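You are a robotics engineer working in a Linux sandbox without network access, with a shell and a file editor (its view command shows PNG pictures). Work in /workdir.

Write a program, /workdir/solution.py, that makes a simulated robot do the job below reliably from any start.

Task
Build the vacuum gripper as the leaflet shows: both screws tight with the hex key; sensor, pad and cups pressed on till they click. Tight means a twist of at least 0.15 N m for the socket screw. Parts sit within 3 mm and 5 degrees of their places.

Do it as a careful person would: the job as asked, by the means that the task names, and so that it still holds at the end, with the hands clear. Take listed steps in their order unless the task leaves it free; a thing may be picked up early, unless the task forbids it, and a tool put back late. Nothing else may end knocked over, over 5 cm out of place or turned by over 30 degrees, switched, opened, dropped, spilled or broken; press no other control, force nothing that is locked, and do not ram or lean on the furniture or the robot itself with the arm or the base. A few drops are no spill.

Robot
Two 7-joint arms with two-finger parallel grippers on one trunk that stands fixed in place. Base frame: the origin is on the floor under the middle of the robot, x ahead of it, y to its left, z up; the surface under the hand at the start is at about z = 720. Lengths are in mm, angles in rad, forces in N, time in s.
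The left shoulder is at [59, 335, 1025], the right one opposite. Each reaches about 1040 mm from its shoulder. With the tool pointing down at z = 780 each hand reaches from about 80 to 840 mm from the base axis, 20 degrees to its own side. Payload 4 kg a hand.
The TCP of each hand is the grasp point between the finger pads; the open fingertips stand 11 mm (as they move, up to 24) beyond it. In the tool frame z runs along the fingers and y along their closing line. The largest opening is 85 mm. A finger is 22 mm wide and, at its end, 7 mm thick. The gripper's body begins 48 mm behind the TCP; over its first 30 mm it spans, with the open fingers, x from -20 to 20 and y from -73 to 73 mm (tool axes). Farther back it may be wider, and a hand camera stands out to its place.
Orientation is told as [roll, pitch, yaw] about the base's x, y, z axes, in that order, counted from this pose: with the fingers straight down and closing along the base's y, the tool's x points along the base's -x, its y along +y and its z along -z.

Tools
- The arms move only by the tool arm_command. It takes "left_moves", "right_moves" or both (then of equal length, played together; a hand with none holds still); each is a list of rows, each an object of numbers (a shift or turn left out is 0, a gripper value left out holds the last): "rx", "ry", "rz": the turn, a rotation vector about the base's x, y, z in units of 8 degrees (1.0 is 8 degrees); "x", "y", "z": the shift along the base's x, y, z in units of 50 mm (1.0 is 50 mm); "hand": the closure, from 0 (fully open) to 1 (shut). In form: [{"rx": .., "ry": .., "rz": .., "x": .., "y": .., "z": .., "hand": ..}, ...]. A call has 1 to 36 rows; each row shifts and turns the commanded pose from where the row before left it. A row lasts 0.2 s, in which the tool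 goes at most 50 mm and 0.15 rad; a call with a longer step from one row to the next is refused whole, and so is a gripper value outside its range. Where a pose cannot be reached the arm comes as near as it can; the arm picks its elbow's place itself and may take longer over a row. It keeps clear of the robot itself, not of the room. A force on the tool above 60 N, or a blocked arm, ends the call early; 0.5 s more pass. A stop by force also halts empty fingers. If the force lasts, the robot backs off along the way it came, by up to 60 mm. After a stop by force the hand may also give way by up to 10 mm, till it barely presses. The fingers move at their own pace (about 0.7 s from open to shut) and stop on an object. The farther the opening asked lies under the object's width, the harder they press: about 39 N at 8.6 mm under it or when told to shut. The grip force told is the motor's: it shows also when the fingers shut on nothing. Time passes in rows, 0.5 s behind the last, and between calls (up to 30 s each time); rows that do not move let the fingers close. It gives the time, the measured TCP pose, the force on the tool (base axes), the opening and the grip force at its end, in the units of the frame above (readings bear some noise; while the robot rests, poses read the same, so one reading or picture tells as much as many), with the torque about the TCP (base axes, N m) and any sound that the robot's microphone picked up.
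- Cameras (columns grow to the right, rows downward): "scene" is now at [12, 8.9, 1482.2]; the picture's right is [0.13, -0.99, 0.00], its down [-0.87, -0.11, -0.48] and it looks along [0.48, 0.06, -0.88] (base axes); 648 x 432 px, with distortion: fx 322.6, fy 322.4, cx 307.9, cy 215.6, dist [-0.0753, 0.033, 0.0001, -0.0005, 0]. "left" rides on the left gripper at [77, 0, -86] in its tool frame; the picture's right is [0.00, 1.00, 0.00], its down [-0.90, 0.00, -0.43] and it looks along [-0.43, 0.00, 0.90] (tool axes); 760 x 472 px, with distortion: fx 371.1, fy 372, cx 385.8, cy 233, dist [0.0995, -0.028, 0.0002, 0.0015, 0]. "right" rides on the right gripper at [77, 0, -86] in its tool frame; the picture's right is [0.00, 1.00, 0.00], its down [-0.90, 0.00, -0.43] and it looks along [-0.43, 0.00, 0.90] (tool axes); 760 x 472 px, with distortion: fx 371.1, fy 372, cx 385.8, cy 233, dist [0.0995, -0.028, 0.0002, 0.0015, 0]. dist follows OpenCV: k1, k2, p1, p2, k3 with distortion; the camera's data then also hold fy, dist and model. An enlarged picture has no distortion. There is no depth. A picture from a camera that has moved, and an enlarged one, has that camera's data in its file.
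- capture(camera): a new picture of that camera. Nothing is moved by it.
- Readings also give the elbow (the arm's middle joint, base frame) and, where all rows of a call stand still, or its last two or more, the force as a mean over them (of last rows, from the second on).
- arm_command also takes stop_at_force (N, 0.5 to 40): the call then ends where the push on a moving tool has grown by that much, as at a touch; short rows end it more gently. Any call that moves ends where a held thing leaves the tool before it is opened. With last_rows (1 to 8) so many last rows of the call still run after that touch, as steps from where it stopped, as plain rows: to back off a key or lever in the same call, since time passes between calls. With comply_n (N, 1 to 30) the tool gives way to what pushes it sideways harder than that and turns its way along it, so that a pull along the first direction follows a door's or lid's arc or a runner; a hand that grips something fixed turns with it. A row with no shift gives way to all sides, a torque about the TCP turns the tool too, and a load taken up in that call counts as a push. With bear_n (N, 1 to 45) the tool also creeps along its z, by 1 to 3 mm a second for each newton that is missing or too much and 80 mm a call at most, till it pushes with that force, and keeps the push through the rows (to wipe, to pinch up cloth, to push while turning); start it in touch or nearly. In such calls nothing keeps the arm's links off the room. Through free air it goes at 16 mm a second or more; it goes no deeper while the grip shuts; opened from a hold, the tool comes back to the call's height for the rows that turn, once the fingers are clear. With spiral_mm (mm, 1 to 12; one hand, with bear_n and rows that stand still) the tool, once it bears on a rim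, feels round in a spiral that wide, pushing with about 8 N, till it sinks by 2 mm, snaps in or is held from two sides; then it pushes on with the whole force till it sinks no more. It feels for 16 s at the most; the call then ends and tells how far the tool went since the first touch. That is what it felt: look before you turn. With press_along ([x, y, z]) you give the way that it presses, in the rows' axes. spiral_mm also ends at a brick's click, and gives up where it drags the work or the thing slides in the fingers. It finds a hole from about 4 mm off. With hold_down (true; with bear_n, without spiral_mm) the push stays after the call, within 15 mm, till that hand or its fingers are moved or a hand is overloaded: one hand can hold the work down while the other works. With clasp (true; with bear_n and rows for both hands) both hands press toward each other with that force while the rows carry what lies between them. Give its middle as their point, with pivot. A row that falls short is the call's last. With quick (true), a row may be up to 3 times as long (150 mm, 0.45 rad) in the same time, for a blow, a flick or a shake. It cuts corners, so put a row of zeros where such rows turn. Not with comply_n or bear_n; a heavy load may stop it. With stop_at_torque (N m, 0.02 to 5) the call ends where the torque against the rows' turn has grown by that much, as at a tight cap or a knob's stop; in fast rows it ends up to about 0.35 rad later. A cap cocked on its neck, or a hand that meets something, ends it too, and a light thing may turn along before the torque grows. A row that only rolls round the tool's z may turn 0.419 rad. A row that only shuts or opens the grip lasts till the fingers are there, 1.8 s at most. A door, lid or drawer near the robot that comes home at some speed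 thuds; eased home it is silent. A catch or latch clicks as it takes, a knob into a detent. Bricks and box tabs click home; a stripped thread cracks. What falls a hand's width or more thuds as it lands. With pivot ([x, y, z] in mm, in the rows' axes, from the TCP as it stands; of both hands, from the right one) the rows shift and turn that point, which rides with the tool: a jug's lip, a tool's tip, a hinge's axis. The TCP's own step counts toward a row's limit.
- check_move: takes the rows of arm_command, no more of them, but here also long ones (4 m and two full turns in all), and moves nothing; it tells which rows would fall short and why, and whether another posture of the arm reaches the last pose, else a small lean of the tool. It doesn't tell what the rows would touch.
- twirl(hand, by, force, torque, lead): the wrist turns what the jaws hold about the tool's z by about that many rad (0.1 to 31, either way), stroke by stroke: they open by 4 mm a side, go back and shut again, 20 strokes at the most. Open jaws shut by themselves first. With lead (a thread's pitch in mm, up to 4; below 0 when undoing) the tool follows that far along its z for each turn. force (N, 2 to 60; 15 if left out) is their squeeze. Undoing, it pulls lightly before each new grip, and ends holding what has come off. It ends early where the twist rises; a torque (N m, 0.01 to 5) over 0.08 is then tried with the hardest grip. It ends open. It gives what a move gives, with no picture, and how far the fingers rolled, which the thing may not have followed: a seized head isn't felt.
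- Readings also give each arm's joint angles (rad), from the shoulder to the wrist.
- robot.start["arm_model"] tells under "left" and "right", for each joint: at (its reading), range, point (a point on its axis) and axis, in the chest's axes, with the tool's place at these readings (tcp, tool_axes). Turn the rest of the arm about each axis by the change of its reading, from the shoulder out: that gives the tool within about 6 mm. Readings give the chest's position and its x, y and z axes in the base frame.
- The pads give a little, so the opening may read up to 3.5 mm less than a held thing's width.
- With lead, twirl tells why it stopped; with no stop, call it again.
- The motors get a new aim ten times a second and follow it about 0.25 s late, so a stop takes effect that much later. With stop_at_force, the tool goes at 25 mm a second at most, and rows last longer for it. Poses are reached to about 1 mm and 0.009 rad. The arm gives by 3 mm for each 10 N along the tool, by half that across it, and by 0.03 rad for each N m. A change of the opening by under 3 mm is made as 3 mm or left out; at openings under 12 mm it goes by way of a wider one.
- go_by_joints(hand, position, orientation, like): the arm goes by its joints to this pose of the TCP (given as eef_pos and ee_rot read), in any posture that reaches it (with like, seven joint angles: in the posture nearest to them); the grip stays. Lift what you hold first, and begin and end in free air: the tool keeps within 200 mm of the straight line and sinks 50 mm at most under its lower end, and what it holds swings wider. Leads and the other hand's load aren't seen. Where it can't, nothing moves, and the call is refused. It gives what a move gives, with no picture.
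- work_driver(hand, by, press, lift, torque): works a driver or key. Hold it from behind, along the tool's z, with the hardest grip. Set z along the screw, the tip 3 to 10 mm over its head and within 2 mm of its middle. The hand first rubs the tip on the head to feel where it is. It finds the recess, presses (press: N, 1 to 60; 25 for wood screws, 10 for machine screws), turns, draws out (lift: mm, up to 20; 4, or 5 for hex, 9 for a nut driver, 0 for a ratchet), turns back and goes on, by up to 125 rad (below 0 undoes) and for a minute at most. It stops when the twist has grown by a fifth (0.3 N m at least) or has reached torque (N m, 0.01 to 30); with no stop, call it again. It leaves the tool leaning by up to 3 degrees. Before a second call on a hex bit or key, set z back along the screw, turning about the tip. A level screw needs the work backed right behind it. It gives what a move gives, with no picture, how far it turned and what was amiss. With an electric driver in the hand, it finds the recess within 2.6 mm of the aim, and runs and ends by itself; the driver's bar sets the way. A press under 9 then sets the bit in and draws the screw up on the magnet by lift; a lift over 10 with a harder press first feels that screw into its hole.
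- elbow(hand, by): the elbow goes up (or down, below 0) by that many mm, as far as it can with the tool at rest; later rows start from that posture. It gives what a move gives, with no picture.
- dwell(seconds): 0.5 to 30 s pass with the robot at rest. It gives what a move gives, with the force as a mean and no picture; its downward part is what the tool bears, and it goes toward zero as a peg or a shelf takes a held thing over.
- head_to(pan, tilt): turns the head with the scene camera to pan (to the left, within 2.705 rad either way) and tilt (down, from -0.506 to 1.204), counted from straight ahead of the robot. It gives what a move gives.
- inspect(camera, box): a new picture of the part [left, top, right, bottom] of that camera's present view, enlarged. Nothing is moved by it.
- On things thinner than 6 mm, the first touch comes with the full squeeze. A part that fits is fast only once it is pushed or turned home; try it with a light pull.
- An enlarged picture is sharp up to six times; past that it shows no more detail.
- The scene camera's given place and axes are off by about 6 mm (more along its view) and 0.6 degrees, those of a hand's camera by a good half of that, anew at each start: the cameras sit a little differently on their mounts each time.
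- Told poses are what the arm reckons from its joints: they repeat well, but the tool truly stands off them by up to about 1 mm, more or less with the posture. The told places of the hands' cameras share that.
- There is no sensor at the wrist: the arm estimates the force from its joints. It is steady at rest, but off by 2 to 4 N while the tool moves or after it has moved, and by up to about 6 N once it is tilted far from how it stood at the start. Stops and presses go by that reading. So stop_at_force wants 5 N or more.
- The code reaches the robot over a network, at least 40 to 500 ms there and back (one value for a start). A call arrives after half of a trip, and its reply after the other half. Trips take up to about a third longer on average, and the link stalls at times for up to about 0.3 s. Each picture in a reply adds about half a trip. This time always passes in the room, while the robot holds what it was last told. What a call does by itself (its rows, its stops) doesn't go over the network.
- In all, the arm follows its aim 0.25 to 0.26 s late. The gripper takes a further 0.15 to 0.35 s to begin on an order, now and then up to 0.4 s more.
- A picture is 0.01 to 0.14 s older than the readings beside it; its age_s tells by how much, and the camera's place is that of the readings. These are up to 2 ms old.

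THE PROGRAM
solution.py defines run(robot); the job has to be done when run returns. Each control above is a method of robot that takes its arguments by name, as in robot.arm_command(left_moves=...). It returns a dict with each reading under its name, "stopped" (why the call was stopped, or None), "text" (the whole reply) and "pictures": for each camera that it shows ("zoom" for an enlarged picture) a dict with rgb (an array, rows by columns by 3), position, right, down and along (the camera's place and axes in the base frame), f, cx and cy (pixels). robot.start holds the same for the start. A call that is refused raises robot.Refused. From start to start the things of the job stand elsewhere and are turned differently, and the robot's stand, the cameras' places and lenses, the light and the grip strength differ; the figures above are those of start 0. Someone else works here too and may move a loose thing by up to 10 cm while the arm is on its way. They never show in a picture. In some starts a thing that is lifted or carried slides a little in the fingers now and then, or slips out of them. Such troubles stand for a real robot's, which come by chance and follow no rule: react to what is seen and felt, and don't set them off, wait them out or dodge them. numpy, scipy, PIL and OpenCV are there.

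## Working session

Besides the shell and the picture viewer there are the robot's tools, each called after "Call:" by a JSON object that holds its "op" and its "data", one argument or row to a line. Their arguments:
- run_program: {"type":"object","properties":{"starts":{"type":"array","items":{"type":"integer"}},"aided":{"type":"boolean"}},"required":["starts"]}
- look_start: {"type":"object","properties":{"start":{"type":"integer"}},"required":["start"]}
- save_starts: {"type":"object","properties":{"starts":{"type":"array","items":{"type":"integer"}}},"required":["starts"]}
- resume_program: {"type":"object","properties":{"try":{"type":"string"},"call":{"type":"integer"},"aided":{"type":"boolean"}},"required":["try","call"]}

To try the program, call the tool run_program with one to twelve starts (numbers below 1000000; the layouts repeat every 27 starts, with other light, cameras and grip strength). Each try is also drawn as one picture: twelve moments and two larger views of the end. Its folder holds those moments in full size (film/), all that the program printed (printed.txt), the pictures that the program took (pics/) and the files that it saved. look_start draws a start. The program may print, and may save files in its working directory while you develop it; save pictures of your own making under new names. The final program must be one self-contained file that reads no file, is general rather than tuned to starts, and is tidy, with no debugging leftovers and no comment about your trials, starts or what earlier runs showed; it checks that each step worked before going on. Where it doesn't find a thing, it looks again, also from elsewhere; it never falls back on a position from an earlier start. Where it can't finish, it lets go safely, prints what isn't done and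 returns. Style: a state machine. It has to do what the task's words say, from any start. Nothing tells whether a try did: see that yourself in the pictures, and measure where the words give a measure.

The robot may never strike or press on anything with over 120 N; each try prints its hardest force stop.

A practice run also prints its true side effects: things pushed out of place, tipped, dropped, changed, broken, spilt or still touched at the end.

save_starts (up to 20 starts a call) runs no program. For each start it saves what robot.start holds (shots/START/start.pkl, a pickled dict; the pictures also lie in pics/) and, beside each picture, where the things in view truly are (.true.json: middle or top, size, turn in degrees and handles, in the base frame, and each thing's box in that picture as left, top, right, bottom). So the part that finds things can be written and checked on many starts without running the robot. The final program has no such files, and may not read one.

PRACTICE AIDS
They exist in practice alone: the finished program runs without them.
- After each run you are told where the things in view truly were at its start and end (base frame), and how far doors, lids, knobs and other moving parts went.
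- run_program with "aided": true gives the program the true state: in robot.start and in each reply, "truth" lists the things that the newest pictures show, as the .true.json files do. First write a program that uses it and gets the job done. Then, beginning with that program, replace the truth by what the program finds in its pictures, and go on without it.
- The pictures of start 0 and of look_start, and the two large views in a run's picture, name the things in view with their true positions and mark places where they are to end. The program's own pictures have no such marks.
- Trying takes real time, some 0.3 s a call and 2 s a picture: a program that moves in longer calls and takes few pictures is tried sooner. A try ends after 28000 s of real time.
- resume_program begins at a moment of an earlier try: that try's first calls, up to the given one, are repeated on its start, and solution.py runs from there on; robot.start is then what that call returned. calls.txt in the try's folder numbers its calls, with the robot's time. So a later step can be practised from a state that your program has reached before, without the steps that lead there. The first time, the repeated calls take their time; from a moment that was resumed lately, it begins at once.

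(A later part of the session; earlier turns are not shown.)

```bash
cd /workdir && cat src/a_geometry.py src/b_hand.py src/c_shapes.py src/d_arm.py
```

```text
"""Assembles the vacuum gripper on its stand, in the order of the leaflet.

Lengths are in mm and angles in rad. The program is a state machine (class Job) on top of
  - models of the parts, the fixtures and the hand, made of boxes and cylinders,
  - vision, which fits these models to pictures from the hand cameras,
  - a planner, which chooses collision-free grips and turns parts over by regripping,
  - the arms' moves, with force stops wherever something may be touched.
"""
import contextlib
import itertools
from collections import namedtuple
from functools import lru_cache

import cv2
import numpy as np
from scipy.spatial.transform import Rotation

TABLE = 720.0
UP = np.array([0.0, 0.0, 1.0])
DOWNWARD = np.diag([-1.0, 1.0, -1.0])


# ---------------------------------------------------------------------------------------------
# Geometry
# ---------------------------------------------------------------------------------------------

def turn(vector):
    """Rotation matrix (or matrices) of a rotation vector."""
    vector = np.asarray(vector, float)
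    return Rotation.from_rotvec(vector.reshape(-1, 3)).as_matrix().reshape(*vector.shape, 3)


def unit(v):
    v = np.asarray(v, float)
    return v / np.maximum(np.linalg.norm(v, axis=-1, keepdims=True), 1e-9)


def angle(a, b):
    return np.arccos(np.clip((unit(a) * unit(b)).sum(-1), -1, 1))


def wrap(a):
    return (a + np.pi) % (2 * np.pi) - np.pi


def swing(a, b):
    """Rotation vector of the shortest turn that takes direction a to direction b."""
    axis = np.cross(a, b) + [1e-9, 0, 0]
    return unit(axis) * angle(a, b)[..., None]


def heading(a):
    return np.array([np.cos(a), np.sin(a), 0.0])


class Pose:
    """A place and an orientation."""

    def __init__(self, p=(0, 0, 0), R=np.eye(3)):
        self.p, self.R = np.array(p, float), R

    def __call__(self, points):
        return np.asarray(points, float) @ self.R.T + self.p

    def __matmul__(self, other):
        return Pose(self(other.p), self.R @ other.R)

    def __add__(self, shift):
        return Pose(self.p + shift, self.R)

    def local(self, points):
        return (np.asarray(points, float) - self.p) @ self.R

    def inverse(self):
        return Pose(-self.p @ self.R, self.R.T)

    def distance(self, other):
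        """How far the poses are apart, with a turn counted at a lever of 100 mm."""
        return np.linalg.norm(self.p - other.p) + 100 * Rotation.from_matrix(self.R @ other.R.T).magnitude()

    @property
    def axis(self):
        return self.R[:, 2]

    @property
    def yaw(self):
        return np.arctan2(self.R[1, 0], self.R[0, 0])

    @property
    def tilt(self):
        return float(angle(self.axis, UP))


class Solid:
    """A box or, if round, a cylinder about its own z."""

    def __init__(self, pose, half, round_=False):
        self.pose, self.half, self.round = pose, np.array(half, float), round_

    def moved(self, pose):
        return Solid(pose @ self.pose, self.half, self.round)

    def corners(self, grow=0.0):
        ring = RING[::3] if self.round else np.array([[1, 1, 0], [1, -1, 0], [-1, -1, 0], [-1, 1, 0]])
        return self.pose(np.vstack([ring + UP, ring - UP]) * (self.half + grow))

    def skin(self, step):
        """Points on the surface, at most step apart."""
        ticks = [np.linspace(-1, 1, int(np.ceil(2 * h / step)) + 1) for h in self.half]
        grid = np.stack(np.meshgrid(*ticks), -1).reshape(-1, 3)
        grid = grid[abs(grid).max(1) > 0.999]
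        if self.round:
            grid[:, :2] = unit(grid[:, :2]) * abs(grid[:, :2]).max(1, keepdims=True)
        return self.pose(grid * self.half)


RING = np.array([heading(a) for a in np.arange(48) * np.pi / 24])


def box(x, y, z0, z1, hx, hy, yaw=0.0):
    return Solid(Pose((x, y, (z0 + z1) / 2), turn(UP * yaw)), (hx, hy, (z1 - z0) / 2))


def post(x, y, z0, z1, r):
    return Solid(Pose((x, y, (z0 + z1) / 2)), (r, r, (z1 - z0) / 2), True)


class Obstacles:
    """A set of solids, arranged for distance queries."""

    def __init__(self, solids):
        self.p = np.array([s.pose.p for s in solids])
        self.R = np.array([s.pose.R for s in solids])
        self.half = np.array([s.half for s in solids])
        self.round = np.array([s.round for s in solids])
        reach = (abs(self.R) @ self.half[..., None])[..., 0]
        self.low, self.high = self.p - reach, self.p + reach
        sides = np.array([(x, y, z) for x in (-1, 1) for y in (-1, 1) for z in (-1, 1)], float)
        half = self.half * np.where(self.round[:, None], [0.71, 0.71, 1], 1)
        self.corners = ((sides * half[:, None]) @ self.R.transpose(0, 2, 1) + self.p[:, None]).reshape(-1, 3)

    def gap(self, points, most=12.0):
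        """Least distance of the points from the solids (below 0 inside), up to most."""
        near = ((points.max(0, initial=-np.inf) > self.low - most) & (points.min(0, initial=np.inf) < self.high + most)).all(1)
        if not near.any():
            return most
        local = (points[None] - self.p[near, None]) @ self.R[near]
        d = abs(local) - self.half[near, None]
        rounds = self.round[near]
        d[rounds, :, 0] = np.hypot(local[rounds, :, 0], local[rounds, :, 1]) - self.half[near][rounds, :1]
        d[rounds, :, 1] = -1e3
        outside = np.maximum(d, 0)
        return min(most, float((np.sqrt((outside * outside).sum(2)) + np.minimum(d.max(2), 0)).min()))

    def hide(self, points, eye):
        """Which of the points the solids hide from the eye."""
        o = (points[None] - self.p[:, None]) @ self.R
        d = (eye - self.p[:, None]) @ self.R - o + 1e-9
        half = np.maximum(self.half[:, None] - 0.3, 0.01)
        t0, t1 = (-half - o) / d, (half - o) / d
        first, last = np.minimum(t0, t1).max(2), np.maximum(t0, t1).min(2)
        a, b = (d[..., :2] ** 2).sum(2), (o[..., :2] * d[..., :2]).sum(2)
        root = np.sqrt(np.maximum(b * b - a * ((o[..., :2] ** 2).sum(2) - half[..., 0] ** 2), 0))
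        first = np.where(self.round[:, None], np.maximum(first, (-b - root) / a), first)
        last = np.where(self.round[:, None], np.minimum(last, (-b + root) / a), last)
        return ((last > np.maximum(first, 0)) & (first < 1)).any(0)


# ---------------------------------------------------------------------------------------------
# The hand, in its tool frame
# ---------------------------------------------------------------------------------------------

STROKE = 85.0


def fingertip(width):
    """How far the fingertips stand beyond the TCP at this opening."""
    return np.sqrt(57.15 ** 2 - (width / 2 - 5.7) ** 2) - 32.7


def link(a, b, half_x, half_thick):
    """A bar of the finger linkage between two points (y, z)."""
    a, b = np.array([0, *a]), np.array([0, *b])
    R = turn([np.arctan2(a[1] - b[1], b[2] - a[2]), 0, 0])
    return Solid(Pose((a + b) / 2, R), (half_x, half_thick, np.linalg.norm(b - a) / 2))


@lru_cache(None)
def hand_solids(width):
    """The hand at this opening: the two finger pads first."""
    h, e, shut = width / 2, fingertip(width), 1 - width / STROKE
    crank = (62 - 7 * shut, -87 + 24 * shut)
    solids = [box(0, s * (h + 3.5), e - 37, e, 11, 3.5) for s in (1, -1)]
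    for s in (1, -1):
        solids += [link((s * (h + 5), e - 24), (s * (h + 25), e - 51), 12, 5),
                   link((s * (h + 22), e - 47), (s * crank[0], crank[1]), 13, 7),
                   link((s * (h + 9), e - 40), (s * 13, -77), 19.5, 6)]
    camera = Solid(Pose((82, 0, -97), turn([0, -0.445, 0])), (22, 22, 13))
    return solids + [camera, box(0, 0, -90, -60, 20, 62), box(0, 0, -150, -72, 37, 43),
                     box(52, 0, -185, -120, 42, 52), post(0, 0, -330, -150, 48)]


@lru_cache(None)
def hand_skin(width):
    """Points on the hand's surface, in three groups: finger pads, linkage, body."""
    solids = hand_solids(width)
    return [np.vstack([s.skin(step) for s in group])
            for group, step in ((solids[:2], 4.5), (solids[2:8], 9), (solids[8:], 22))]


@lru_cache(None)
def hand_body(width):
    return Obstacles(hand_solids(width))


def clearance(obstacles, tool, width, most=12.0):
    """The hand's distance from the obstacles at this tool pose and opening, up to most."""
    width = min(int(round(width)), int(STROKE))
    gap = min(obstacles.gap(tool(points), most) for points in hand_skin(width))
    corners = tool.local(obstacles.corners)
    corners = corners[(abs(corners - [30, 0, -150]) < np.array([80, 75, 180]) + most).all(1)]
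    return min(gap, hand_body(width).gap(corners, most)) if len(corners) and gap > 0 else gap


# ---------------------------------------------------------------------------------------------
# The things. Each has its own frame: z is up once it is mounted, and starts at its underside.
# ---------------------------------------------------------------------------------------------

def circle(x, y, z, r, count=None, sunk=0.0):
    """Points and tangents of a level circle; sunk is how far it lies under the face that it is seen through."""
    a = np.linspace(0, 2 * np.pi, count or int(np.clip(4 * r, 14, 48)), endpoint=False)
    c, s, o = np.cos(a), np.sin(a), 0 * a
    return np.stack([x + r * c, y + r * s, z + o, -s, c, o, sunk + o], 1)


def line(a, b, count=10):
    """Points and tangents of a straight edge."""
    a, b = np.array(a, float), np.array(b, float)
    t = (np.arange(count)[:, None] + 0.5) / count
    return np.hstack([a + t * (b - a), np.tile([*unit(b - a), 0], (count, 1))])


def rectangle(z, hx, hy, count=14):
    corners = [(hx, hy, z), (-hx, hy, z), (-hx, -hy, z), (hx, -hy, z)]
    return np.vstack([line(corners[i - 1], corners[i], count) for i in range(4)])


def silhouette(corners, eye):
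    """Points and tangents of the outline of a convex body."""
    R = turn(swing(UP, corners.mean(0) - eye))
    seen = (corners - eye) @ R
    ring = corners[cv2.convexHull(np.float32(seen[:, :2] / seen[:, 2:]), returnPoints=False).ravel()]
    return [line(a, b, int(1 + np.linalg.norm(b - a) / 3)) for a, b in zip(ring, np.roll(ring, 1, 0))]


def bevelled(solid, bevel):
    """The corners of a box with bevelled edges."""
    return np.vstack([Solid(solid.pose, solid.half - bevel * (1 - axis)).corners() for axis in np.eye(3)])


class Shape:
    """A thing's solids, its sharp edges, its round flanks as (x, y, r0, z0, r1, z1) and the corners of a convex part."""

    def __init__(self, solids, edges, flanks=(), coloured=None, opaque=None, convex=None, middle=0.5):
        self.solids, self.edges, self.flanks, self.convex = solids, np.vstack(edges), flanks, convex
        self.coloured, self.opaque = coloured or solids, Obstacles(opaque or solids)
        self.height = max(s.corners()[:, 2].max() for s in solids)
        self.middle = UP * self.height * middle
        self.skin = np.vstack([s.skin(max(3.5, s.half.max() / 5)) for s in solids])
        self.core = np.vstack([Solid(s.pose, s.half * 0.8, s.round).skin(max(3.0, s.half.max() / 3)) for s in self.coloured])
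        self.radius = max(np.linalg.norm(s.corners() - self.middle, axis=1).max() for s in solids)

    def outline(self, eye):
        """Points and tangents of the edges that are seen from the eye (given in the thing's frame)."""
        edges = [self.edges]
        for x, y, r0, z0, r1, z1 in self.flanks:
            cos = (r0 + (r1 - r0) * (eye[2] - z0) / (z1 - z0)) / np.hypot(eye[0] - x, eye[1] - y)
            if abs(cos) < 1:
                for side in (1, -1):
                    out = heading(np.arctan2(eye[1] - y, eye[0] - x) + side * np.arccos(cos))
                    edges.append(line([x, y, z0] + r0 * out, [x, y, z1] + r1 * out, int(min(2 + (z1 - z0) / 2, 10))))
        edges = np.vstack(edges)
        edges = edges[~self.opaque.hide(edges[:, :3] + edges[:, 6:] * UP, eye)]
        return edges if self.convex is None else np.vstack([edges, *silhouette(self.convex, eye)])


def lathe(profile, rims, coloured=slice(None)):
    """A round thing from its profile and its sharp rims, both as (radius, z) from below."""
    flanks = [(0, 0, *a, *b) for a, b in zip(profile, profile[1:]) if b[1] > a[1]]
    solids = []
    for _, _, r0, z0, r1, z1 in flanks:
        ticks = np.linspace(0, 1, int(np.ceil(abs(r1 - r0) / 1.7)) + 1 + (r0 == r1))
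        solids += [post(0, 0, z0 + a * (z1 - z0), z0 + b * (z1 - z0), r0 + (r1 - r0) * (a + b) / 2 - abs(r1 - r0) * (b - a) / 4)
                   for a, b in zip(ticks, ticks[1:])]
    return Shape(solids, [circle(0, 0, z, r, None, *sunk) for r, z, *sunk in rims], [f for f in flanks if f[5] - f[3] > 1.5], solids[coloured])


CORNERS = [(1, 1), (1, -1), (-1, 1), (-1, -1)]
STEMS = [(50.0 * a, 50.0 * b) for a, b in CORNERS]
SCREW_HOLES = [(21.0, 0.0), (-21.0, 0.0)]
SENSOR_HOLE = (0.0, -53.0)


def flange_holes(z):
    return [circle(x, y, z, 4.5) for x, y in SCREW_HOLES] + [circle(0, 27, z, 3.5), circle(0, -27, z, 5)]


STAND = Shape(
    [box(0, 0, 0, 8, 50, 60), post(0, 0, 8, 29, 22), box(0, 0, 29, 45, 31, 38),
     post(0, 27, 45, 57, 3), post(0, -27, 45, 57, 4.5)],
    [rectangle(45, 31, 38), circle(0, 27, 57, 2), circle(0, -27, 57, 3.5)]
    + [circle(x, y, 45, 4.15, 20) for x, y in SCREW_HOLES] + [circle(40.7 * a, 50.6 * b, 9, 3.4) for a, b in CORNERS],
    [(0, 27, 3, 46, 3, 55), (0, -27, 4.5, 46, 4.5, 55)])

BRASSWORK = [post(0, 0, 8, 18, 9), post(0, 0, 18, 28, 5)] + [post(x, y, 7.6, 41, 4) for x, y in STEMS]

PLATE = Shape(
    [box(0, 0, 0, 8, 31, 38), post(*SENSOR_HOLE, 0, 8, 12), *BRASSWORK]
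    + [solid for x, y in STEMS for solid in (box(0.72 * x, 0.72 * y, 0, 7.6, 20, 7.5, np.arctan2(y, x)),
                                             post(x, y, 0, 7.6, 11))],
    flange_holes(8) + [circle(*SENSOR_HOLE, 8, 6.2), circle(*SENSOR_HOLE, 8, 12), circle(0, 0, 28, 4),
                       line((31, -20, 8), (31, 20, 8)), line((-31, -20, 8), (-31, 20, 8)), line((-20, 38, 8), (20, 38, 8))]
    + [circle(x, y, z, r, 18) for x, y in STEMS for z, r in ((41, 3), (7.5, 11))],
    [(0, 0, 9, 9, 9, 17), (0, 0, 5, 20, 5, 27)] + [(x, y, 4, 10, 4, 39) for x, y in STEMS], BRASSWORK)

GASKET = Shape([box(0, 0, 0, 4, 31, 38)], flange_holes(4) + [rectangle(4, 31, 38)])

HANDLE = box(0, 0, 86, 106, 35, 8)
KEY = Shape([HANDLE, post(0, 0, 0, 76, 3.3), post(0, 0, 76, 86, 6)], [circle(0, 0, 0, 3.2, 8)], [(0, 0, 3.2, 1, 3.2, 35), (0, 0, 3.2, 35, 3.2, 70)],
            [HANDLE], convex=bevelled(HANDLE, 4), middle=0.75)

KEY_TIP = lathe([(3.2, 0), (3.2, 10)], [(3.2, 0)])
SCREW = lathe([(3, 0), (4, 1.3), (4, 22), (6.5, 22), (6.5, 30)], [(2.8, 0), (6.5, 22), (6.4, 29.8)])
SENSOR = lathe([(4.5, 0), (6, 1.5), (6, 12), (8, 12), (8, 34)], [(4.5, 0), (8, 12), (7.8, 33.7), (5.4, 34.2)], slice(2, 3))
PAD = lathe([(11, 0), (11, 11.5), (24, 18), (26, 18), (26, 27)], [(11, 0.3), (26, 18.3), (26, 26.5), (8.9, 27), (7.6, 27)])
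COLLAR = lathe([(9, 0), (9, 10)], [(9, 0.4), (9, 9.6), (4.3, 0.8, -0.8), (4.3, 9.2, 0.8)])
CUP = lathe([(7.5, 0), (7.5, 9), (9.8, 11.4), (7.5, 14), (11, 18.7)],
            [(7.5, 0.4), (4.15, 0.8, -0.8), (9.8, 11.4), (11, 18.5), (4.85, 15.2, 3.5)])
SPRING = Shape([post(0, 0, 0, 16, 7)], [circle(0, 0, z, r, 30) for z in (1, 15) for r in (5.3, 6.8)],
               [(0, 0, 6.8, 1, 6.8, 15)], opaque=[post(0, 0, 1, 15, 6.8)])

LEAFLET = Shape([box(0, 0, 0, 297, 0.3, 210)],
                [line((0, a, b), (0, c, d), 25) for a, b, c, d in
                 ((-210, 0, 210, 0), (210, 0, 210, 297), (210, 297, -210, 297), (-210, 297, -210, 0))])

PEGS = [(x, y) for x in (-75, -25, 25) for y in (140, 190, 240, 290)] + [(80, 255)]
BASES = [box(0, 215, 0, 6, 110, 100), box(5, -200, 0, 6, 115, 70), box(-20, -375, 0, 6, 23, 75), STAND.solids[0]]
BOLTS = [post(b.pose.p[0] + i * (b.half[0] - inset), b.pose.p[1] + j * (b.half[1] - inset), 6, b.half[2] * 2 + 1.5, 3.5)
         for b, inset in zip(BASES, (6, 6, 6, 9.3)) for i, j in CORNERS]
FITTINGS = (BOLTS + [post(x, y, 6, 13.5, 3) for x, y in PEGS]
            + [box(x, y, 6, 14, 25, 4) for x in (45, -70) for y in (-185, -215)])
SOCKET = post(80, 175, 6, 20, 13)
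RACK = box(-20, -375, 6, 36, 13, 60)
STAND_LABEL = box(-40, 0, 8, 8.1, 6.5, 36)
KEY_HOME = Pose((-20, -420, 3))
PEGS_AND_HOLES = np.array([*STEMS, *SCREW_HOLES, SENSOR_HOLE, (0, 0), (0, 27), (0, -27), *PEGS, SOCKET.pose.p[:2], KEY_HOME.p[:2]])

# ---------------------------------------------------------------------------------------------
# The arms
# ---------------------------------------------------------------------------------------------

UPPER_ARM, FOREARM, WRIST_TO_TCP = 420.8, 314.3, 309.5


class Trouble(Exception):
    """A step did not work and is worth another try."""


class Slipped(Trouble):
    """The held thing seems to have left the fingers."""


def tool_turn(lean, yaw):
    """The tool's orientation: turned by yaw about the vertical, then leaned by a rotation vector."""
    return turn(lean) @ turn(np.multiply.outer(yaw, UP)) @ DOWNWARD


def lean_and_yaw(R):
    """The inverse of tool_turn."""
    lean = swing(-UP, R[..., 2])
    upright = turn(-lean) @ R @ DOWNWARD
    return lean, np.arctan2(upright[..., 1, 0], upright[..., 0, 0])


class Arm:
    """One arm with its gripper. Its natural yaw has the hand camera on the side far from the shoulder.

    sounds is what has been heard during its moves; tried lists the tool poses at which the present step has been tried.
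    """

    def __init__(self, robot, name):
        self.robot, self.name = robot, name
        self.side = 1 if name == "left" else -1
        self.shoulder = np.array([59.0, 335.0 * self.side, 1025.0])
        self.reply = robot.start
        self.sounds, self.tried, self.at_rest = "", [], True

    def read(self, what):
        return self.reply[f"{self.name}_{what}"]

    @property
    def pose(self):
        return Pose(self.read("eef_pos"), Rotation.from_euler("xyz", self.read("ee_rot")).as_matrix() @ DOWNWARD)

    @property
    def opening(self):
        return self.read("opening")

    @property
    def force(self):
        return np.array(self.read("wrist_force"))

    @property
    def parking(self):
        p = np.array([470.0, 340.0 * self.side, 1010.0])
        return Pose(p, self.leaning(p))

    def parked_other(self):
        """The room that the other hand takes up while it is parked."""
        x, y, z = self.parking.p
        return post(x + 20, -y, z - 30, z + 400, 110)

    def azimuth(self, p):
        return np.arctan2(p[..., 1] - self.shoulder[1], p[..., 0] - self.shoulder[0])

    def leaning(self, p, lean=0.0, twist=0.0):
        """The orientation at p that leans away from the shoulder, twisted from the natural yaw."""
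        a = self.azimuth(p)
        return tool_turn(np.multiply.outer(-lean, heading(a + np.pi / 2)), a + np.pi + twist)

    def strain(self, p, R):
        """How awkward tool poses are with the elbow up; infinite where the arm cannot take them."""
        z = R[..., 2]
        span = p - WRIST_TO_TCP * z - self.shoulder
        reach = np.linalg.norm(span, axis=-1)
        out = unit(span)
        across = unit(np.cross(UP, out))
        cos = np.clip((UPPER_ARM ** 2 + reach ** 2 - FOREARM ** 2) / (2 * UPPER_ARM * reach), -1, 1)[..., None]
        forearm = unit(span - UPPER_ARM * (cos * out + np.sqrt(1 - cos ** 2) * np.cross(out, across)))
        roll = abs(np.arctan2((z * across).sum(-1), (z * np.cross(across, forearm)).sum(-1)))
        bend = angle(z, forearm)
        spin = angle(R[..., 1], np.cross(z, forearm))
        twist = abs(wrap(lean_and_yaw(R)[1] - self.azimuth(p) - np.pi))
        excess = [(reach - 690) / 25, (420 - reach) / 40, (0.55 - bend) / 0.2, (bend - 1.75) / 0.15,
                  (spin - 1.7) / 0.5, roll / 1.3, twist / 2.2]
        able = ((reach > 345) & (reach < 731) & (bend > 0.25) & (bend < 1.97)
                & (roll < 1.9) & (spin < 2.55) & (twist < 2.55))
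        return np.where(able, sum(np.maximum(e, 0) ** 2 for e in excess), np.inf)

    def within_reach(self, pose, reach=715.0):
        """The pose, drawn toward the shoulder if the arm would have to stretch for it."""
        span = pose.p - WRIST_TO_TCP * pose.axis - self.shoulder
        excess = np.hypot(*span[:2]) - np.sqrt(reach ** 2 - span[2] ** 2)
        return pose + -max(excess, 0) * unit(span * [1, 1, 0])

    def between(self, start, goal, step, twist_near=0.0):
        """Poses from start to goal, a row apart, on the side of the turn that the wrist allows."""
        (lean0, yaw0), (lean1, yaw1) = lean_and_yaw(start.R), lean_and_yaw(goal.R)
        middle0, middle1 = self.azimuth(start.p) + np.pi + twist_near, self.azimuth(goal.p) + np.pi
        yaw0, yaw1 = middle0 + wrap(yaw0 - middle0), middle1 + wrap(yaw1 - middle1)
        turned = np.hypot(np.linalg.norm(lean1 - lean0), yaw1 - yaw0)
        n = int(np.ceil(max(1, np.linalg.norm(goal.p - start.p) / step, turned / 0.13)))
        return [Pose(start.p + t * (goal.p - start.p), tool_turn(lean0 + t * (lean1 - lean0), yaw0 + t * (yaw1 - yaw0)))
                for t in np.arange(1, n + 1) / n]

    def rows(self, legs):
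        """Rows of arm_command for legs of (goal pose, mm per row), from where the tool stands."""
        rows, last, twist = [], self.pose, -self.side * self.read("joint angles")[6]
        for goal, step in legs:
            for pose in self.between(last, goal, step, twist):
                spin = Rotation.from_matrix(pose.R @ last.R.T).as_rotvec() / np.radians(8)
                values = [*(pose.p - last.p) / 50, *spin]
                rows.append(dict(zip(("x", "y", "z", "rx", "ry", "rz"), map(float, values))))
                last = pose
            twist = 0.0
        return rows

    def call(self, tool, **arguments):
        self.reply = getattr(self.robot, tool)(**arguments)
        self.at_rest = tool == "dwell"
        self.sounds += "".join(line for line in self.reply["text"].split("\n") if line.startswith("heard"))
        if "left the tool" in (self.reply["stopped"] or ""):
            raise Slipped("the fingers have closed further on the part")
        return self.reply["stopped"]

    def play(self, rows, **options):
        """Plays the rows; tells why they were stopped, if they were."""
        for i in range(0, len(rows), 36):
            stopped = self.call("arm_command", **{self.name + "_moves": rows[i:i + 36]}, **options)
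            if stopped:
                return stopped
        return None

    def rest(self):
        """Waits till the last move has died away."""
        if not self.at_rest:
            self.call("dwell", seconds=0.5)

    def go(self, legs, width=None):
        """Moves through free air, and sets the opening on the way."""
        rows = self.rows(legs)
        if width is not None:
            rows[0]["hand"] = float(np.clip(1 - width / STROKE, 0, 1))
        stopped = self.play(rows)
        goal = legs[-1][0]
        if not stopped and self.pose.distance(goal) > 8:
            stopped = self.play(self.rows([(goal, 25)]))
        if stopped or self.pose.distance(goal) > 12:
            raise Trouble(f"the {self.name} arm did not get to its goal ({stopped})")

    def settle(self, goal, tolerance=0.5):
        """Takes out what is left of the error after a move."""
        for gain in (1.0, 0.7, 0.7):
            pose = self.pose
            if np.linalg.norm(pose.p - goal.p) < tolerance and pose.distance(goal) < tolerance + 0.8:
                return
            self.play(self.rows([(Pose(pose.p + gain * (goal.p - pose.p), goal.R), 8)]) + [{}])

    def feel(self, goal, force=6.0, step=4.0):
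        """Moves slowly to the goal or to a touch; tells how far it stayed short along the way."""
        way = unit(goal.p - self.pose.p)
        self.play(self.rows([(goal, step)]), stop_at_force=force)
        return float((goal.p - self.pose.p) @ way)

    def set_width(self, width):
        """Opens or shuts the fingers. A soft part that gives way in them is taken for one that has left."""
        with contextlib.suppress(Slipped):
            self.play([{"hand": float(np.clip(1 - width / STROKE, 0, 1))}])

    def raise_elbow(self):
        """Brings the elbow back up if it has swung out to the side."""
        pose = self.pose
        across = unit(np.cross(UP, pose.p - WRIST_TO_TCP * pose.axis - self.shoulder))
        if abs((self.read("elbow") - self.shoulder) @ across) > 90:
            self.call("elbow", hand=self.name, by=200)
```

```bash
cd /workdir && cat src/e_view.py src/f_fit.py src/g_kinds.py
```

```text
# ---------------------------------------------------------------------------------------------
# Pictures
# ---------------------------------------------------------------------------------------------

def camera_pose(picture):
    return Pose(picture["position"], np.array([picture["right"], picture["down"], picture["along"]]).T)


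def misplacement(error):
    """The pose that a vector of three shifts and three turns (at a lever of 200 mm) stands for."""
    return Pose(error[:3], turn(error[3:] / 200))


class View:
    """A picture without distortion, with its camera and the hand's solids.

    table is the table's colour as this camera shows it; all colours are judged against it.
    """

    def __init__(self, picture, error=np.zeros(6), hand=(), shrink=1, table=np.full(3, 100.0)):
        rgb = cv2.resize(np.float32(picture["rgb"]), None, fx=1 / shrink, fy=1 / shrink, interpolation=cv2.INTER_AREA)
        self.f = picture["f"] / shrink
        self.centre = (np.array([picture["cx"], picture["cy"]]) + 0.5) / shrink - 0.5
        self.size = np.array(rgb.shape[1::-1])
        self.told = camera_pose(picture)
        self.pose = self.told @ misplacement(error)
        self.hand = list(hand)
        soft, table = cv2.GaussianBlur(rgb, (0, 0), 0.8), np.float32(table)
        self.colours = soft[::4, ::4].copy()
        self.tone = np.sqrt(soft * 100 / table[1] + 4)
        red, self.light, blue = cv2.split(np.log(soft + 6) - np.log(table + 6))
        self.redness, self.blueness = red - self.light, blue - self.light

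    def project(self, points):
        c = self.pose.local(points)
        return c[..., :2] / np.maximum(c[..., 2:], 1) * self.f + self.centre

    def rays(self, pixels):
        flat = (np.asarray(pixels, float) - self.centre) / self.f
        return unit(np.concatenate([flat, np.ones_like(flat[..., :1])], -1) @ self.pose.R.T)

    def on_level(self, pixels, z):
        rays = self.rays(pixels)
        return self.pose.p + rays * (z - self.pose.p[2]) / rays[..., 2:]

    def scale(self, point):
        """Pixels per mm at this point."""
        return self.f / self.pose.local(point)[2]

    def inside(self, pixels, border=3):
        return ((pixels > border) & (pixels < self.size - 1 - border)).all(-1)

    def cover(self, solids, grow=0.0):
        """The mask of the pixels on which these solids lie."""
        mask = np.zeros(self.light.shape, np.uint8)
        for solid in solids:
            corners = solid.corners(grow)
            if self.pose.local(corners)[:, 2].min() < 20:
                corners = Solid(solid.pose, solid.half + grow, solid.round).skin(15)
                corners = corners[self.pose.local(corners)[:, 2] > 20]
            if len(corners):
                cv2.fillConvexPoly(mask, cv2.convexHull(np.int32(self.project(corners) * 4)), 1, shift=2)
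        return mask > 0


def sample(image, pixels):
    """The image's values at a two-dimensional array of pixel places."""
    return cv2.remap(image, np.float32(pixels), None, cv2.INTER_LINEAR, borderMode=cv2.BORDER_REPLICATE)


class Camera:
    """The camera of one hand; error is how it sits off its told place, table is the table's colour in it."""

    def __init__(self, arm):
        picture = arm.robot.start["pictures"][arm.name]
        self.arm = arm
        self.mount = arm.pose.inverse() @ camera_pose(picture)
        self.f, self.centre = picture["f"], np.array([picture["cx"], picture["cy"]])
        self.size = np.array(picture["rgb"].shape[1::-1])
        self.error, self.table = np.zeros(6), np.full(3, 100.0)

    def shoot(self, point, field, shrink=1):
        """An enlarged picture that is centred on the point and about field mm high there."""
        self.arm.rest()
        tool = self.arm.pose
        c = (tool @ self.mount @ misplacement(self.error)).local(point)
        flat = c[:2] / c[2]
        middle = self.centre + self.f * flat * (1 + 0.1 * flat @ flat)
        half = self.size / 2 * np.clip(self.f * field / c[2] / self.size[1], 1 / 6, 1)
        middle = np.clip(middle, half, self.size - half)
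        reply = self.arm.robot.inspect(camera=self.arm.name, box=[int(x) for x in (*middle - half, *middle + half)])
        hand = [s.moved(tool) for s in hand_solids(round(self.arm.opening))[:8]]
        return View(reply["pictures"]["zoom"], self.error, hand, shrink, self.table)

    def vantages(self, point, sights, distance):
        """For each line of sight, the best tool pose to look at the point from, and its cost."""
        lean, twist = (a.ravel() for a in np.meshgrid(np.arange(-0.1, 0.65, 0.1), np.arange(-1.8, 1.81, 0.3)))
        R = self.arm.leaning(point, lean, twist)
        turned = Rotation.from_matrix(R @ self.arm.pose.R.T).magnitude()
        found = []
        for sight in sights:
            p = point - distance * sight - R @ self.mount.p
            c = sight @ (R @ self.mount.R)
            right, down = c[:, 0] / c[:, 2], c[:, 1] / c[:, 2]
            cost = (self.arm.strain(p, R) + (right / 0.4) ** 4 + ((down + 0.18) / 0.2) ** 4 + 0.5 * turned
                    + np.linalg.norm(p - self.arm.pose.p, axis=1) / 500)
            best = cost.argmin()
            found.append((cost[best], Pose(p[best], R[best])))
        return found


def sight_lines(slant, count=12):
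    """Lines of sight that slant from straight down toward all sides."""
    return [np.sin(slant) * heading(a) - np.cos(slant) * UP for a in np.arange(count) * 2 * np.pi / count]


# ---------------------------------------------------------------------------------------------
# Fitting a thing's edges to pictures
# ---------------------------------------------------------------------------------------------

class Shot:
    """A view that is made ready for one thing near a given place.

    tint tells for each pixel how much it looks like that thing; screens are solids that may hide it.
    """

    def __init__(self, view, place, radius, tint=None, screens=(), tint_edges=0.0):
        self.view, self.tint = view, tint
        self.tone = np.dstack([view.tone, tint * tint_edges]).astype(np.float32) if tint_edges else view.tone
        way = place + np.linspace(0, 1, 30)[:, None] * (view.pose.p - place)
        fingers = [Solid(s.pose, s.half + 0.9, s.round) for s in view.hand]
        screens = [s for s in [*screens, *fingers] if Obstacles([s]).gap(way, radius + 9) < radius + 8]
        self.screens = Obstacles(screens) if screens else None

    def shows(self, points):
        shown = self.view.inside(self.view.project(points))
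        return shown & ~self.screens.hide(points, self.view.pose.p) if self.screens else shown

    def edges(self, shape, pose):
        """The shape's edges in the view: points in the room, their pixels, and their normals in the picture."""
        edges = shape.outline(pose.local(self.view.pose.p))
        edges = edges[self.shows(pose(edges[:, :3]))]
        points = pose(edges[:, :3])
        pixels = self.view.project(points)
        along = unit(self.view.project(points + 0.1 * edges[:, 3:6] @ pose.R.T) - pixels)
        return points, pixels, along[:, ::-1] * [-1, 1]

    def tinted(self, shape, pose):
        """How much the picture looks like the thing where its coloured body should show (None if hidden)."""
        points = pose(shape.core)
        points = points[self.shows(points)]
        return float(sample(self.tint, self.view.project(points)[None]).mean()) if len(points) > 5 else None


def nearest_edges(tone, pixels, normals, span):
    """For each pixel: how far along its normal the picture's edge lies, and how clear that edge is (0 to 1)."""
    steps = np.arange(-np.ceil(span) - 1.5, np.ceil(span) + 1.6, 0.5)
    across = pixels[:, None] + normals[:, None] * steps[:, None]
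    along = (normals[:, ::-1] * [-1, 1])[:, None]
    left, middle, right = (sample(tone, across + k * along) for k in (-1.5, 0, 1.5))
    profile = (left + middle + right) / 3
    slope = np.linalg.norm(profile[:, 2:] - profile[:, :-2], axis=2)
    slant = np.linalg.norm(left - right, axis=2)[:, 1:-1] / 3
    peak = (slope[:, 1:-1] >= slope[:, 2:]) & (slope[:, 1:-1] > slope[:, :-2])
    clear = np.clip(slope - slant, 0, None)[:, 1:-1] * peak
    best = (np.sqrt(clear) * np.exp(-0.5 * (steps[2:-2] / span) ** 2)).argmax(1)
    row = np.arange(len(best))
    a, b, c = slope[row, best], slope[row, best + 1], slope[row, best + 2]
    offset = steps[best + 2] + 0.5 * np.clip(0.5 * (a - c) / (a - 2 * b + c - 1e-6), -1, 1)
    return offset, np.clip((clear[row, best] - 0.06) / 0.2, 0, 1)


def fit(shape, pose, shots, spans, slack, frame=np.eye(3), error=None):
    """Moves the pose till the shape's edges lie on those in the shots.

    spans: how far (mm) edges are looked for, round by round. slack: how far the pose may be off,
    as three shifts and three turns along the frame's axes. If a camera error is given, it is
    fitted too, in place. Returns the pose, the share of its visible edges that were found, and their number.
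    """
    slack = np.r_[slack, [4.0] * 6] if error is not None else np.array(slack, float)
    moved = np.zeros(len(slack))
    found = count = 0
    for span in [*spans, None]:
        middle = pose(shape.middle)
        rows, offsets, weights = [np.zeros((0, len(slack)))], [[]], [[]]
        for shot in shots:
            points, pixels, normals = shot.edges(shape, pose)
            if len(points) == 0:
                continue
            view, scale = shot.view, shot.view.scale(middle)
            offset, clear = nearest_edges(shot.tone, pixels, normals, max((span or 0.4) * scale, 1.5))
            if span is None:
                found += (clear * (abs(offset) < max(0.4 * scale, 1.0))).sum()
                count += len(points)
                continue
            c = view.pose.local(points)
            n = np.c_[normals, -(normals * c[:, :2]).sum(1) / c[:, 2]] * (view.f / scale) / c[:, 2:]
            room = n @ view.pose.R.T
            columns = [room @ frame, np.cross(points - middle, room) @ frame]
            rows.append(np.hstack(columns + ([] if error is None else [-n, np.cross(n, c) / 200])))
            offsets.append(offset / scale)
            weights.append(clear)
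        if span is None:
            return pose, found / max(count, 1), count
        J, r, clear = np.vstack(rows) * slack, np.concatenate(offsets), np.concatenate(weights)
        step = np.zeros(len(slack))
        for _ in range(4):
            w = clear / (1 + ((r - J @ step) / (0.1 + span / 3)) ** 2) / (0.4 + span / 3) ** 2
            step = np.linalg.solve(J.T @ (w[:, None] * J) + np.eye(len(slack)), J.T @ (w * r) - moved)
        moved += step
        step = step * slack
        R = turn(frame @ step[3:6]) @ pose.R
        pose = Pose(middle + frame @ step[:3] - R @ shape.middle, R)
        if error is not None:
            error += step[6:]
            for shot in shots:
                shot.view.pose = shot.view.told @ misplacement(error)


def edge_directions(tone, blur):
    """Two maps that tell the direction of edges (as a doubled angle), with strong and faint ones alike."""
    gx, gy = cv2.Sobel(tone, cv2.CV_32F, 1, 0, scale=1 / 8), cv2.Sobel(tone, cv2.CV_32F, 0, 1, scale=1 / 8)
    xx, yy, xy = (gx * gx).sum(2), (gy * gy).sum(2), (gx * gy).sum(2)
    return [cv2.GaussianBlur(m / (xx + yy + 0.06), (0, 0), blur) for m in (xx - yy, 2 * xy)]


def guesses(shape, shots, middle, attitudes, radius, height):
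    """Tries the shape in each attitude all round the given middle; gives (score, pose), the best first."""
    cell = max(0.7, shape.radius / 45)
    ticks = np.arange(-radius, radius + 0.1, max(cell * 1.3, radius / 16))
    grid = np.stack(np.meshgrid(ticks, ticks, np.arange(-height, height + 0.1, 2.2 * cell)), -1).reshape(-1, 3)
    half = int((shape.radius + 4) / cell)
    wide = half + int(np.hypot(radius * 1.42, height) / cell) + 2
    scores = np.zeros((len(attitudes), len(grid)))
    for shot in shots:
        view = shot.view
        zoom, centre = view.scale(middle) * cell, view.project(middle)
        patch = centre + zoom * np.stack(np.meshgrid(*[np.arange(-wide, wide + 1)] * 2), -1)
        nearer = np.linalg.norm(middle - view.pose.p) - shape.middle[2]
        shown = shot.shows((view.pose.p + view.rays(patch) * nearer).reshape(-1, 3)).reshape(patch.shape[:2])
        maps = edge_directions(shot.tone, zoom) + ([] if shot.tint is None else [shot.tint])
        maps = [np.float32(sample(m, patch) * shown) for m in maps]
        shifts = ((view.project(middle + grid) - centre) / zoom + wide - half)[:, None]
        for k, R in enumerate(attitudes):
            pose = Pose(middle - R @ shape.middle, R)
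            edges = shape.outline(pose.local(view.pose.p))
            pixels = view.project(pose(edges[:, :3]))
            along = unit(view.project(pose(edges[:, :3] + 0.1 * edges[:, 3:6])) - pixels)
            at = tuple(np.clip(np.int32((pixels - centre) / zoom + half + 0.5), 0, 2 * half).T[::-1])
            kernels = np.zeros((3, 2 * half + 1, 2 * half + 1), np.float32)
            np.add.at(kernels[0], at, (along[:, 1] ** 2 - along[:, 0] ** 2) / len(pixels))
            np.add.at(kernels[1], at, -2 * along[:, 0] * along[:, 1] / len(pixels))
            if shot.tint is not None:
                for solid in shape.coloured:
                    corners = (view.project(pose(solid.corners())) - centre) / zoom + half
                    cv2.fillConvexPoly(kernels[2], cv2.convexHull(np.int32(corners * 4)), 1, shift=2)
                rim = cv2.dilate(kernels[2], np.ones((7, 7))) - kernels[2]
                kernels[2] = 0.6 * (kernels[2] / kernels[2].sum() - rim / rim.sum())
            match = sum(cv2.matchTemplate(m, kernel, cv2.TM_CCORR) for m, kernel in zip(maps, kernels))
            scores[k] += sample(match, shifts)[:, 0] / len(shots)
    best = [(s.max(), Pose(middle + grid[s.argmax()] - R @ shape.middle, R)) for s, R in zip(scores, attitudes)]
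    return sorted(best, key=lambda guess: -guess[0])


# ---------------------------------------------------------------------------------------------
# The kinds of loose things: how they look and how they may lie
# ---------------------------------------------------------------------------------------------

def ramp(x, none, full):
    return np.clip((x - none) / (full - none), 0, 1)


def blurred(image, sigma):
    return cv2.GaussianBlur(image, (0, 0), sigma)


def orange(view, scale):
    return ramp(view.redness, 0.7, 0.95) * ramp(view.redness + 0.35 * view.blueness, 0.55, 0.7)


def yellow(view, scale):
    return ramp(view.blueness, -0.35, -0.8) * ramp(view.redness, 0.25, 0.4) * ramp(view.redness, 0.72, 0.65)


def brass(view, scale):
    return ramp(view.blueness, -0.3, -0.5) * ramp(view.redness, 0.55, 0.65) * ramp(view.redness, 1.0, 0.9)


def blue(view, scale):
    return ramp(view.blueness, 0.12, 0.3) * ramp(view.redness, 0.35, 0.15)


def green(view, scale):
    return ramp(view.blueness, -0.15, -0.35) * ramp(view.redness, 0.2, 0.0)


def black(view, scale):
    return ramp(view.light, -0.9, -1.4) * ramp(view.redness, 0.85, 0.7) * ramp(view.blueness, 0.3, 0.15)


def white(view, scale):
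    """Grey, and lighter than what lies round it."""
    small = cv2.resize(view.light, None, fx=0.5 / scale, fy=0.5 / scale, interpolation=cv2.INTER_AREA)
    ground = cv2.resize(cv2.morphologyEx(small, cv2.MORPH_OPEN, np.ones((29, 29))), tuple(view.size))
    grey = ramp(abs(view.redness - 0.42), 0.25, 0.12) * ramp(view.blueness, -0.35, -0.2)
    return grey * ramp(view.light - ground, 0.15, 0.35) * ramp(view.light, -0.2, 0.0)


def wiry(view, scale):
    """Full of fine bright and dark lines, as a coil of steel wire is."""
    green_tone = view.tone[..., 1]
    fine = np.minimum(abs(green_tone - blurred(green_tone, 0.8 * scale)), 0.55)
    steely = (ramp(view.blueness, -0.55, -0.35) * ramp(view.blueness, 0.35, 0.2) * ramp(view.redness, 0.9, 0.75)
              * ramp(blurred(view.light, scale), -1.3, -0.9))
    return ramp(blurred(fine * np.float32(steely), 0.8 * scale), 0.08, 0.22)


def attitudes(tilts, step):
    """Orientations of a round thing whose axis is tilted by these angles toward all sides."""
    return [turn(t * heading(a)) for t in tilts
            for a in np.linspace(0, 2 * np.pi, max(1, int(2 * np.pi * np.sin(t) / step)), endpoint=False)]


def yaws(step, span=np.pi, first=np.eye(3)):
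    return [turn(UP * a) @ first for a in np.arange(-span, span, step)]


ANY_WAY = attitudes(np.linspace(0, np.pi, 11), 0.3)
UPRIGHT = [np.eye(3)]
KEY_LIES = [yaws(0.15, np.pi / 2), yaws(0.1, first=turn([np.pi / 2, 0, 0])),
            [R for tilt in (1.25, 1.57, 1.9, np.pi) for roll in (-0.5, 0, 0.5)
             for R in yaws(0.2, first=turn([tilt, 0, 0]) @ turn(UP * roll))]]


class Kind:
    """A kind of loose thing.

    lies: sets of orientations to try, the likelier set first. patch: the least and the most
    area (mm2) of its colour. proof: the share of its edges that a true sighting shows at least.
    """

    def __init__(self, name, shape, colour, lies, patch, grain, proof, tint_edges=4.0, round_=True):
        self.name, self.shape, self.colour, self.lies, self.grain = name, shape, colour, lies, grain
        self.patch, self.proof, self.tint_edges, self.round = patch, proof, tint_edges, round_
        self.big = bool(shape.radius > 45)
        self.field, self.shrink = max(64, 2.3 * shape.radius + 25), 1 if self.big else 2

    def shots(self, views, place, screens):
        return [Shot(v, place, self.shape.radius + 10, np.float32(self.colour(v, v.scale(place))), screens, self.tint_edges)
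                for v in views]


KINDS = {kind.name: kind for kind in (
    Kind("plate", PLATE, brass, [yaws(0.07)], (120, 900), 9, 0.3, 0.0, False),
    Kind("gasket", GASKET, green, [yaws(0.08)], (1800, 9000), 8, 0.45, round_=False),
    Kind("key", KEY, green, KEY_LIES, (350, 3500), 6, 0.3, round_=False),
    Kind("pad", PAD, white, [UPRIGHT, ANY_WAY], (500, 3600), 10, 0.45, 0.0),
    Kind("sensor", SENSOR, yellow, [ANY_WAY], (70, 900), 5, 0.4),
    Kind("screw", SCREW, black, [attitudes([1.1, 1.42, 1.75], 0.22), ANY_WAY], (70, 700), 4, 0.4, 0.0),
    Kind("collar", COLLAR, orange, [UPRIGHT, attitudes([0.25, 0.5, 0.8, 1.2, 1.57], 0.3)], (50, 1200), 2, 0.45),
    Kind("cup", CUP, blue, [attitudes([0, np.pi], 1), ANY_WAY], (60, 1600), 2, 0.45),
    Kind("spring", SPRING, wiry, [UPRIGHT, attitudes([1.57], 0.25), attitudes([0.3, 0.6], 0.25)], (45, 700), 7, 0.35, 0.0))}

SPANS = [2.0, 1.4, 1.0, 0.7, 0.5]


def merit(kind, pose, shots, least_tint=0.0):
    """How well the shots bear out a thing of this kind at this pose, from 0 to 1."""
    _, share, count = fit(kind.shape, pose, shots, [], [0] * 6)
    tints = [t for t in (shot.tinted(kind.shape, pose) for shot in shots) if t is not None]
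    shown = count / sum(len(kind.shape.outline(pose.local(shot.view.pose.p))) for shot in shots)
    return share * float(ramp(shown, 0.05, 0.5)) * float(np.clip(1.3 * np.mean(tints or [0]), least_tint, 1))


def recognise(kind, views, place, bench, *but, quick=False):
    """The pose of a thing of this kind near the place, and its merit; but are things to be left out of account."""
    shape, shots, ground = kind.shape, kind.shots(views, place, bench.screens(*but)), bench.obstacles(*but)
    best = (None, 0.0)
    for lies in kind.lies:
        for _, pose in guesses(shape, shots, place, lies, *((30, 14) if kind.big else (12, 9)))[:2 if quick else 5]:
            free = fit(shape, pose, shots, [4, 3] * kind.big + SPANS, [3, 3, 3, 0.15, 0.15, 0.15])[0]
            for pose, favour in [(free, 1.0), *((flat, 1.12) for flat in rested(kind, free, shots, bench))]:
                borne = ramp(ground.gap(pose(shape.skin)), 12, 2.3) * ramp(ground.gap(bench.bare_skin(shape, pose)), -6, -1.5)
                value = favour * merit(kind, pose, shots) * float(borne)
                best = max(best, (pose, value), key=lambda b: b[1])
        if best[1] > kind.proof + 0.3:
            break
    return best


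def rested(kind, pose, shots, bench):
    """The pose as it is if the thing stands flat on the floor under it; none unless it nearly does."""
    shape, level = kind.shape, UP * np.sign(pose.axis[2])
    R = turn(swing(pose.axis, level)) @ pose.R
    middle = pose(shape.middle)
    flat = np.array([*middle[:2], bench.floor_under(middle) + shape.middle[2]])
    if shape is KEY or angle(pose.axis, level) > 0.4 or abs(flat[2] - middle[2]) > 5:
        return []
    return [fit(shape, Pose(flat - R @ shape.middle, R), shots, SPANS[1:], [3, 3, 0, 0, 0, 0.1])[0]]
```

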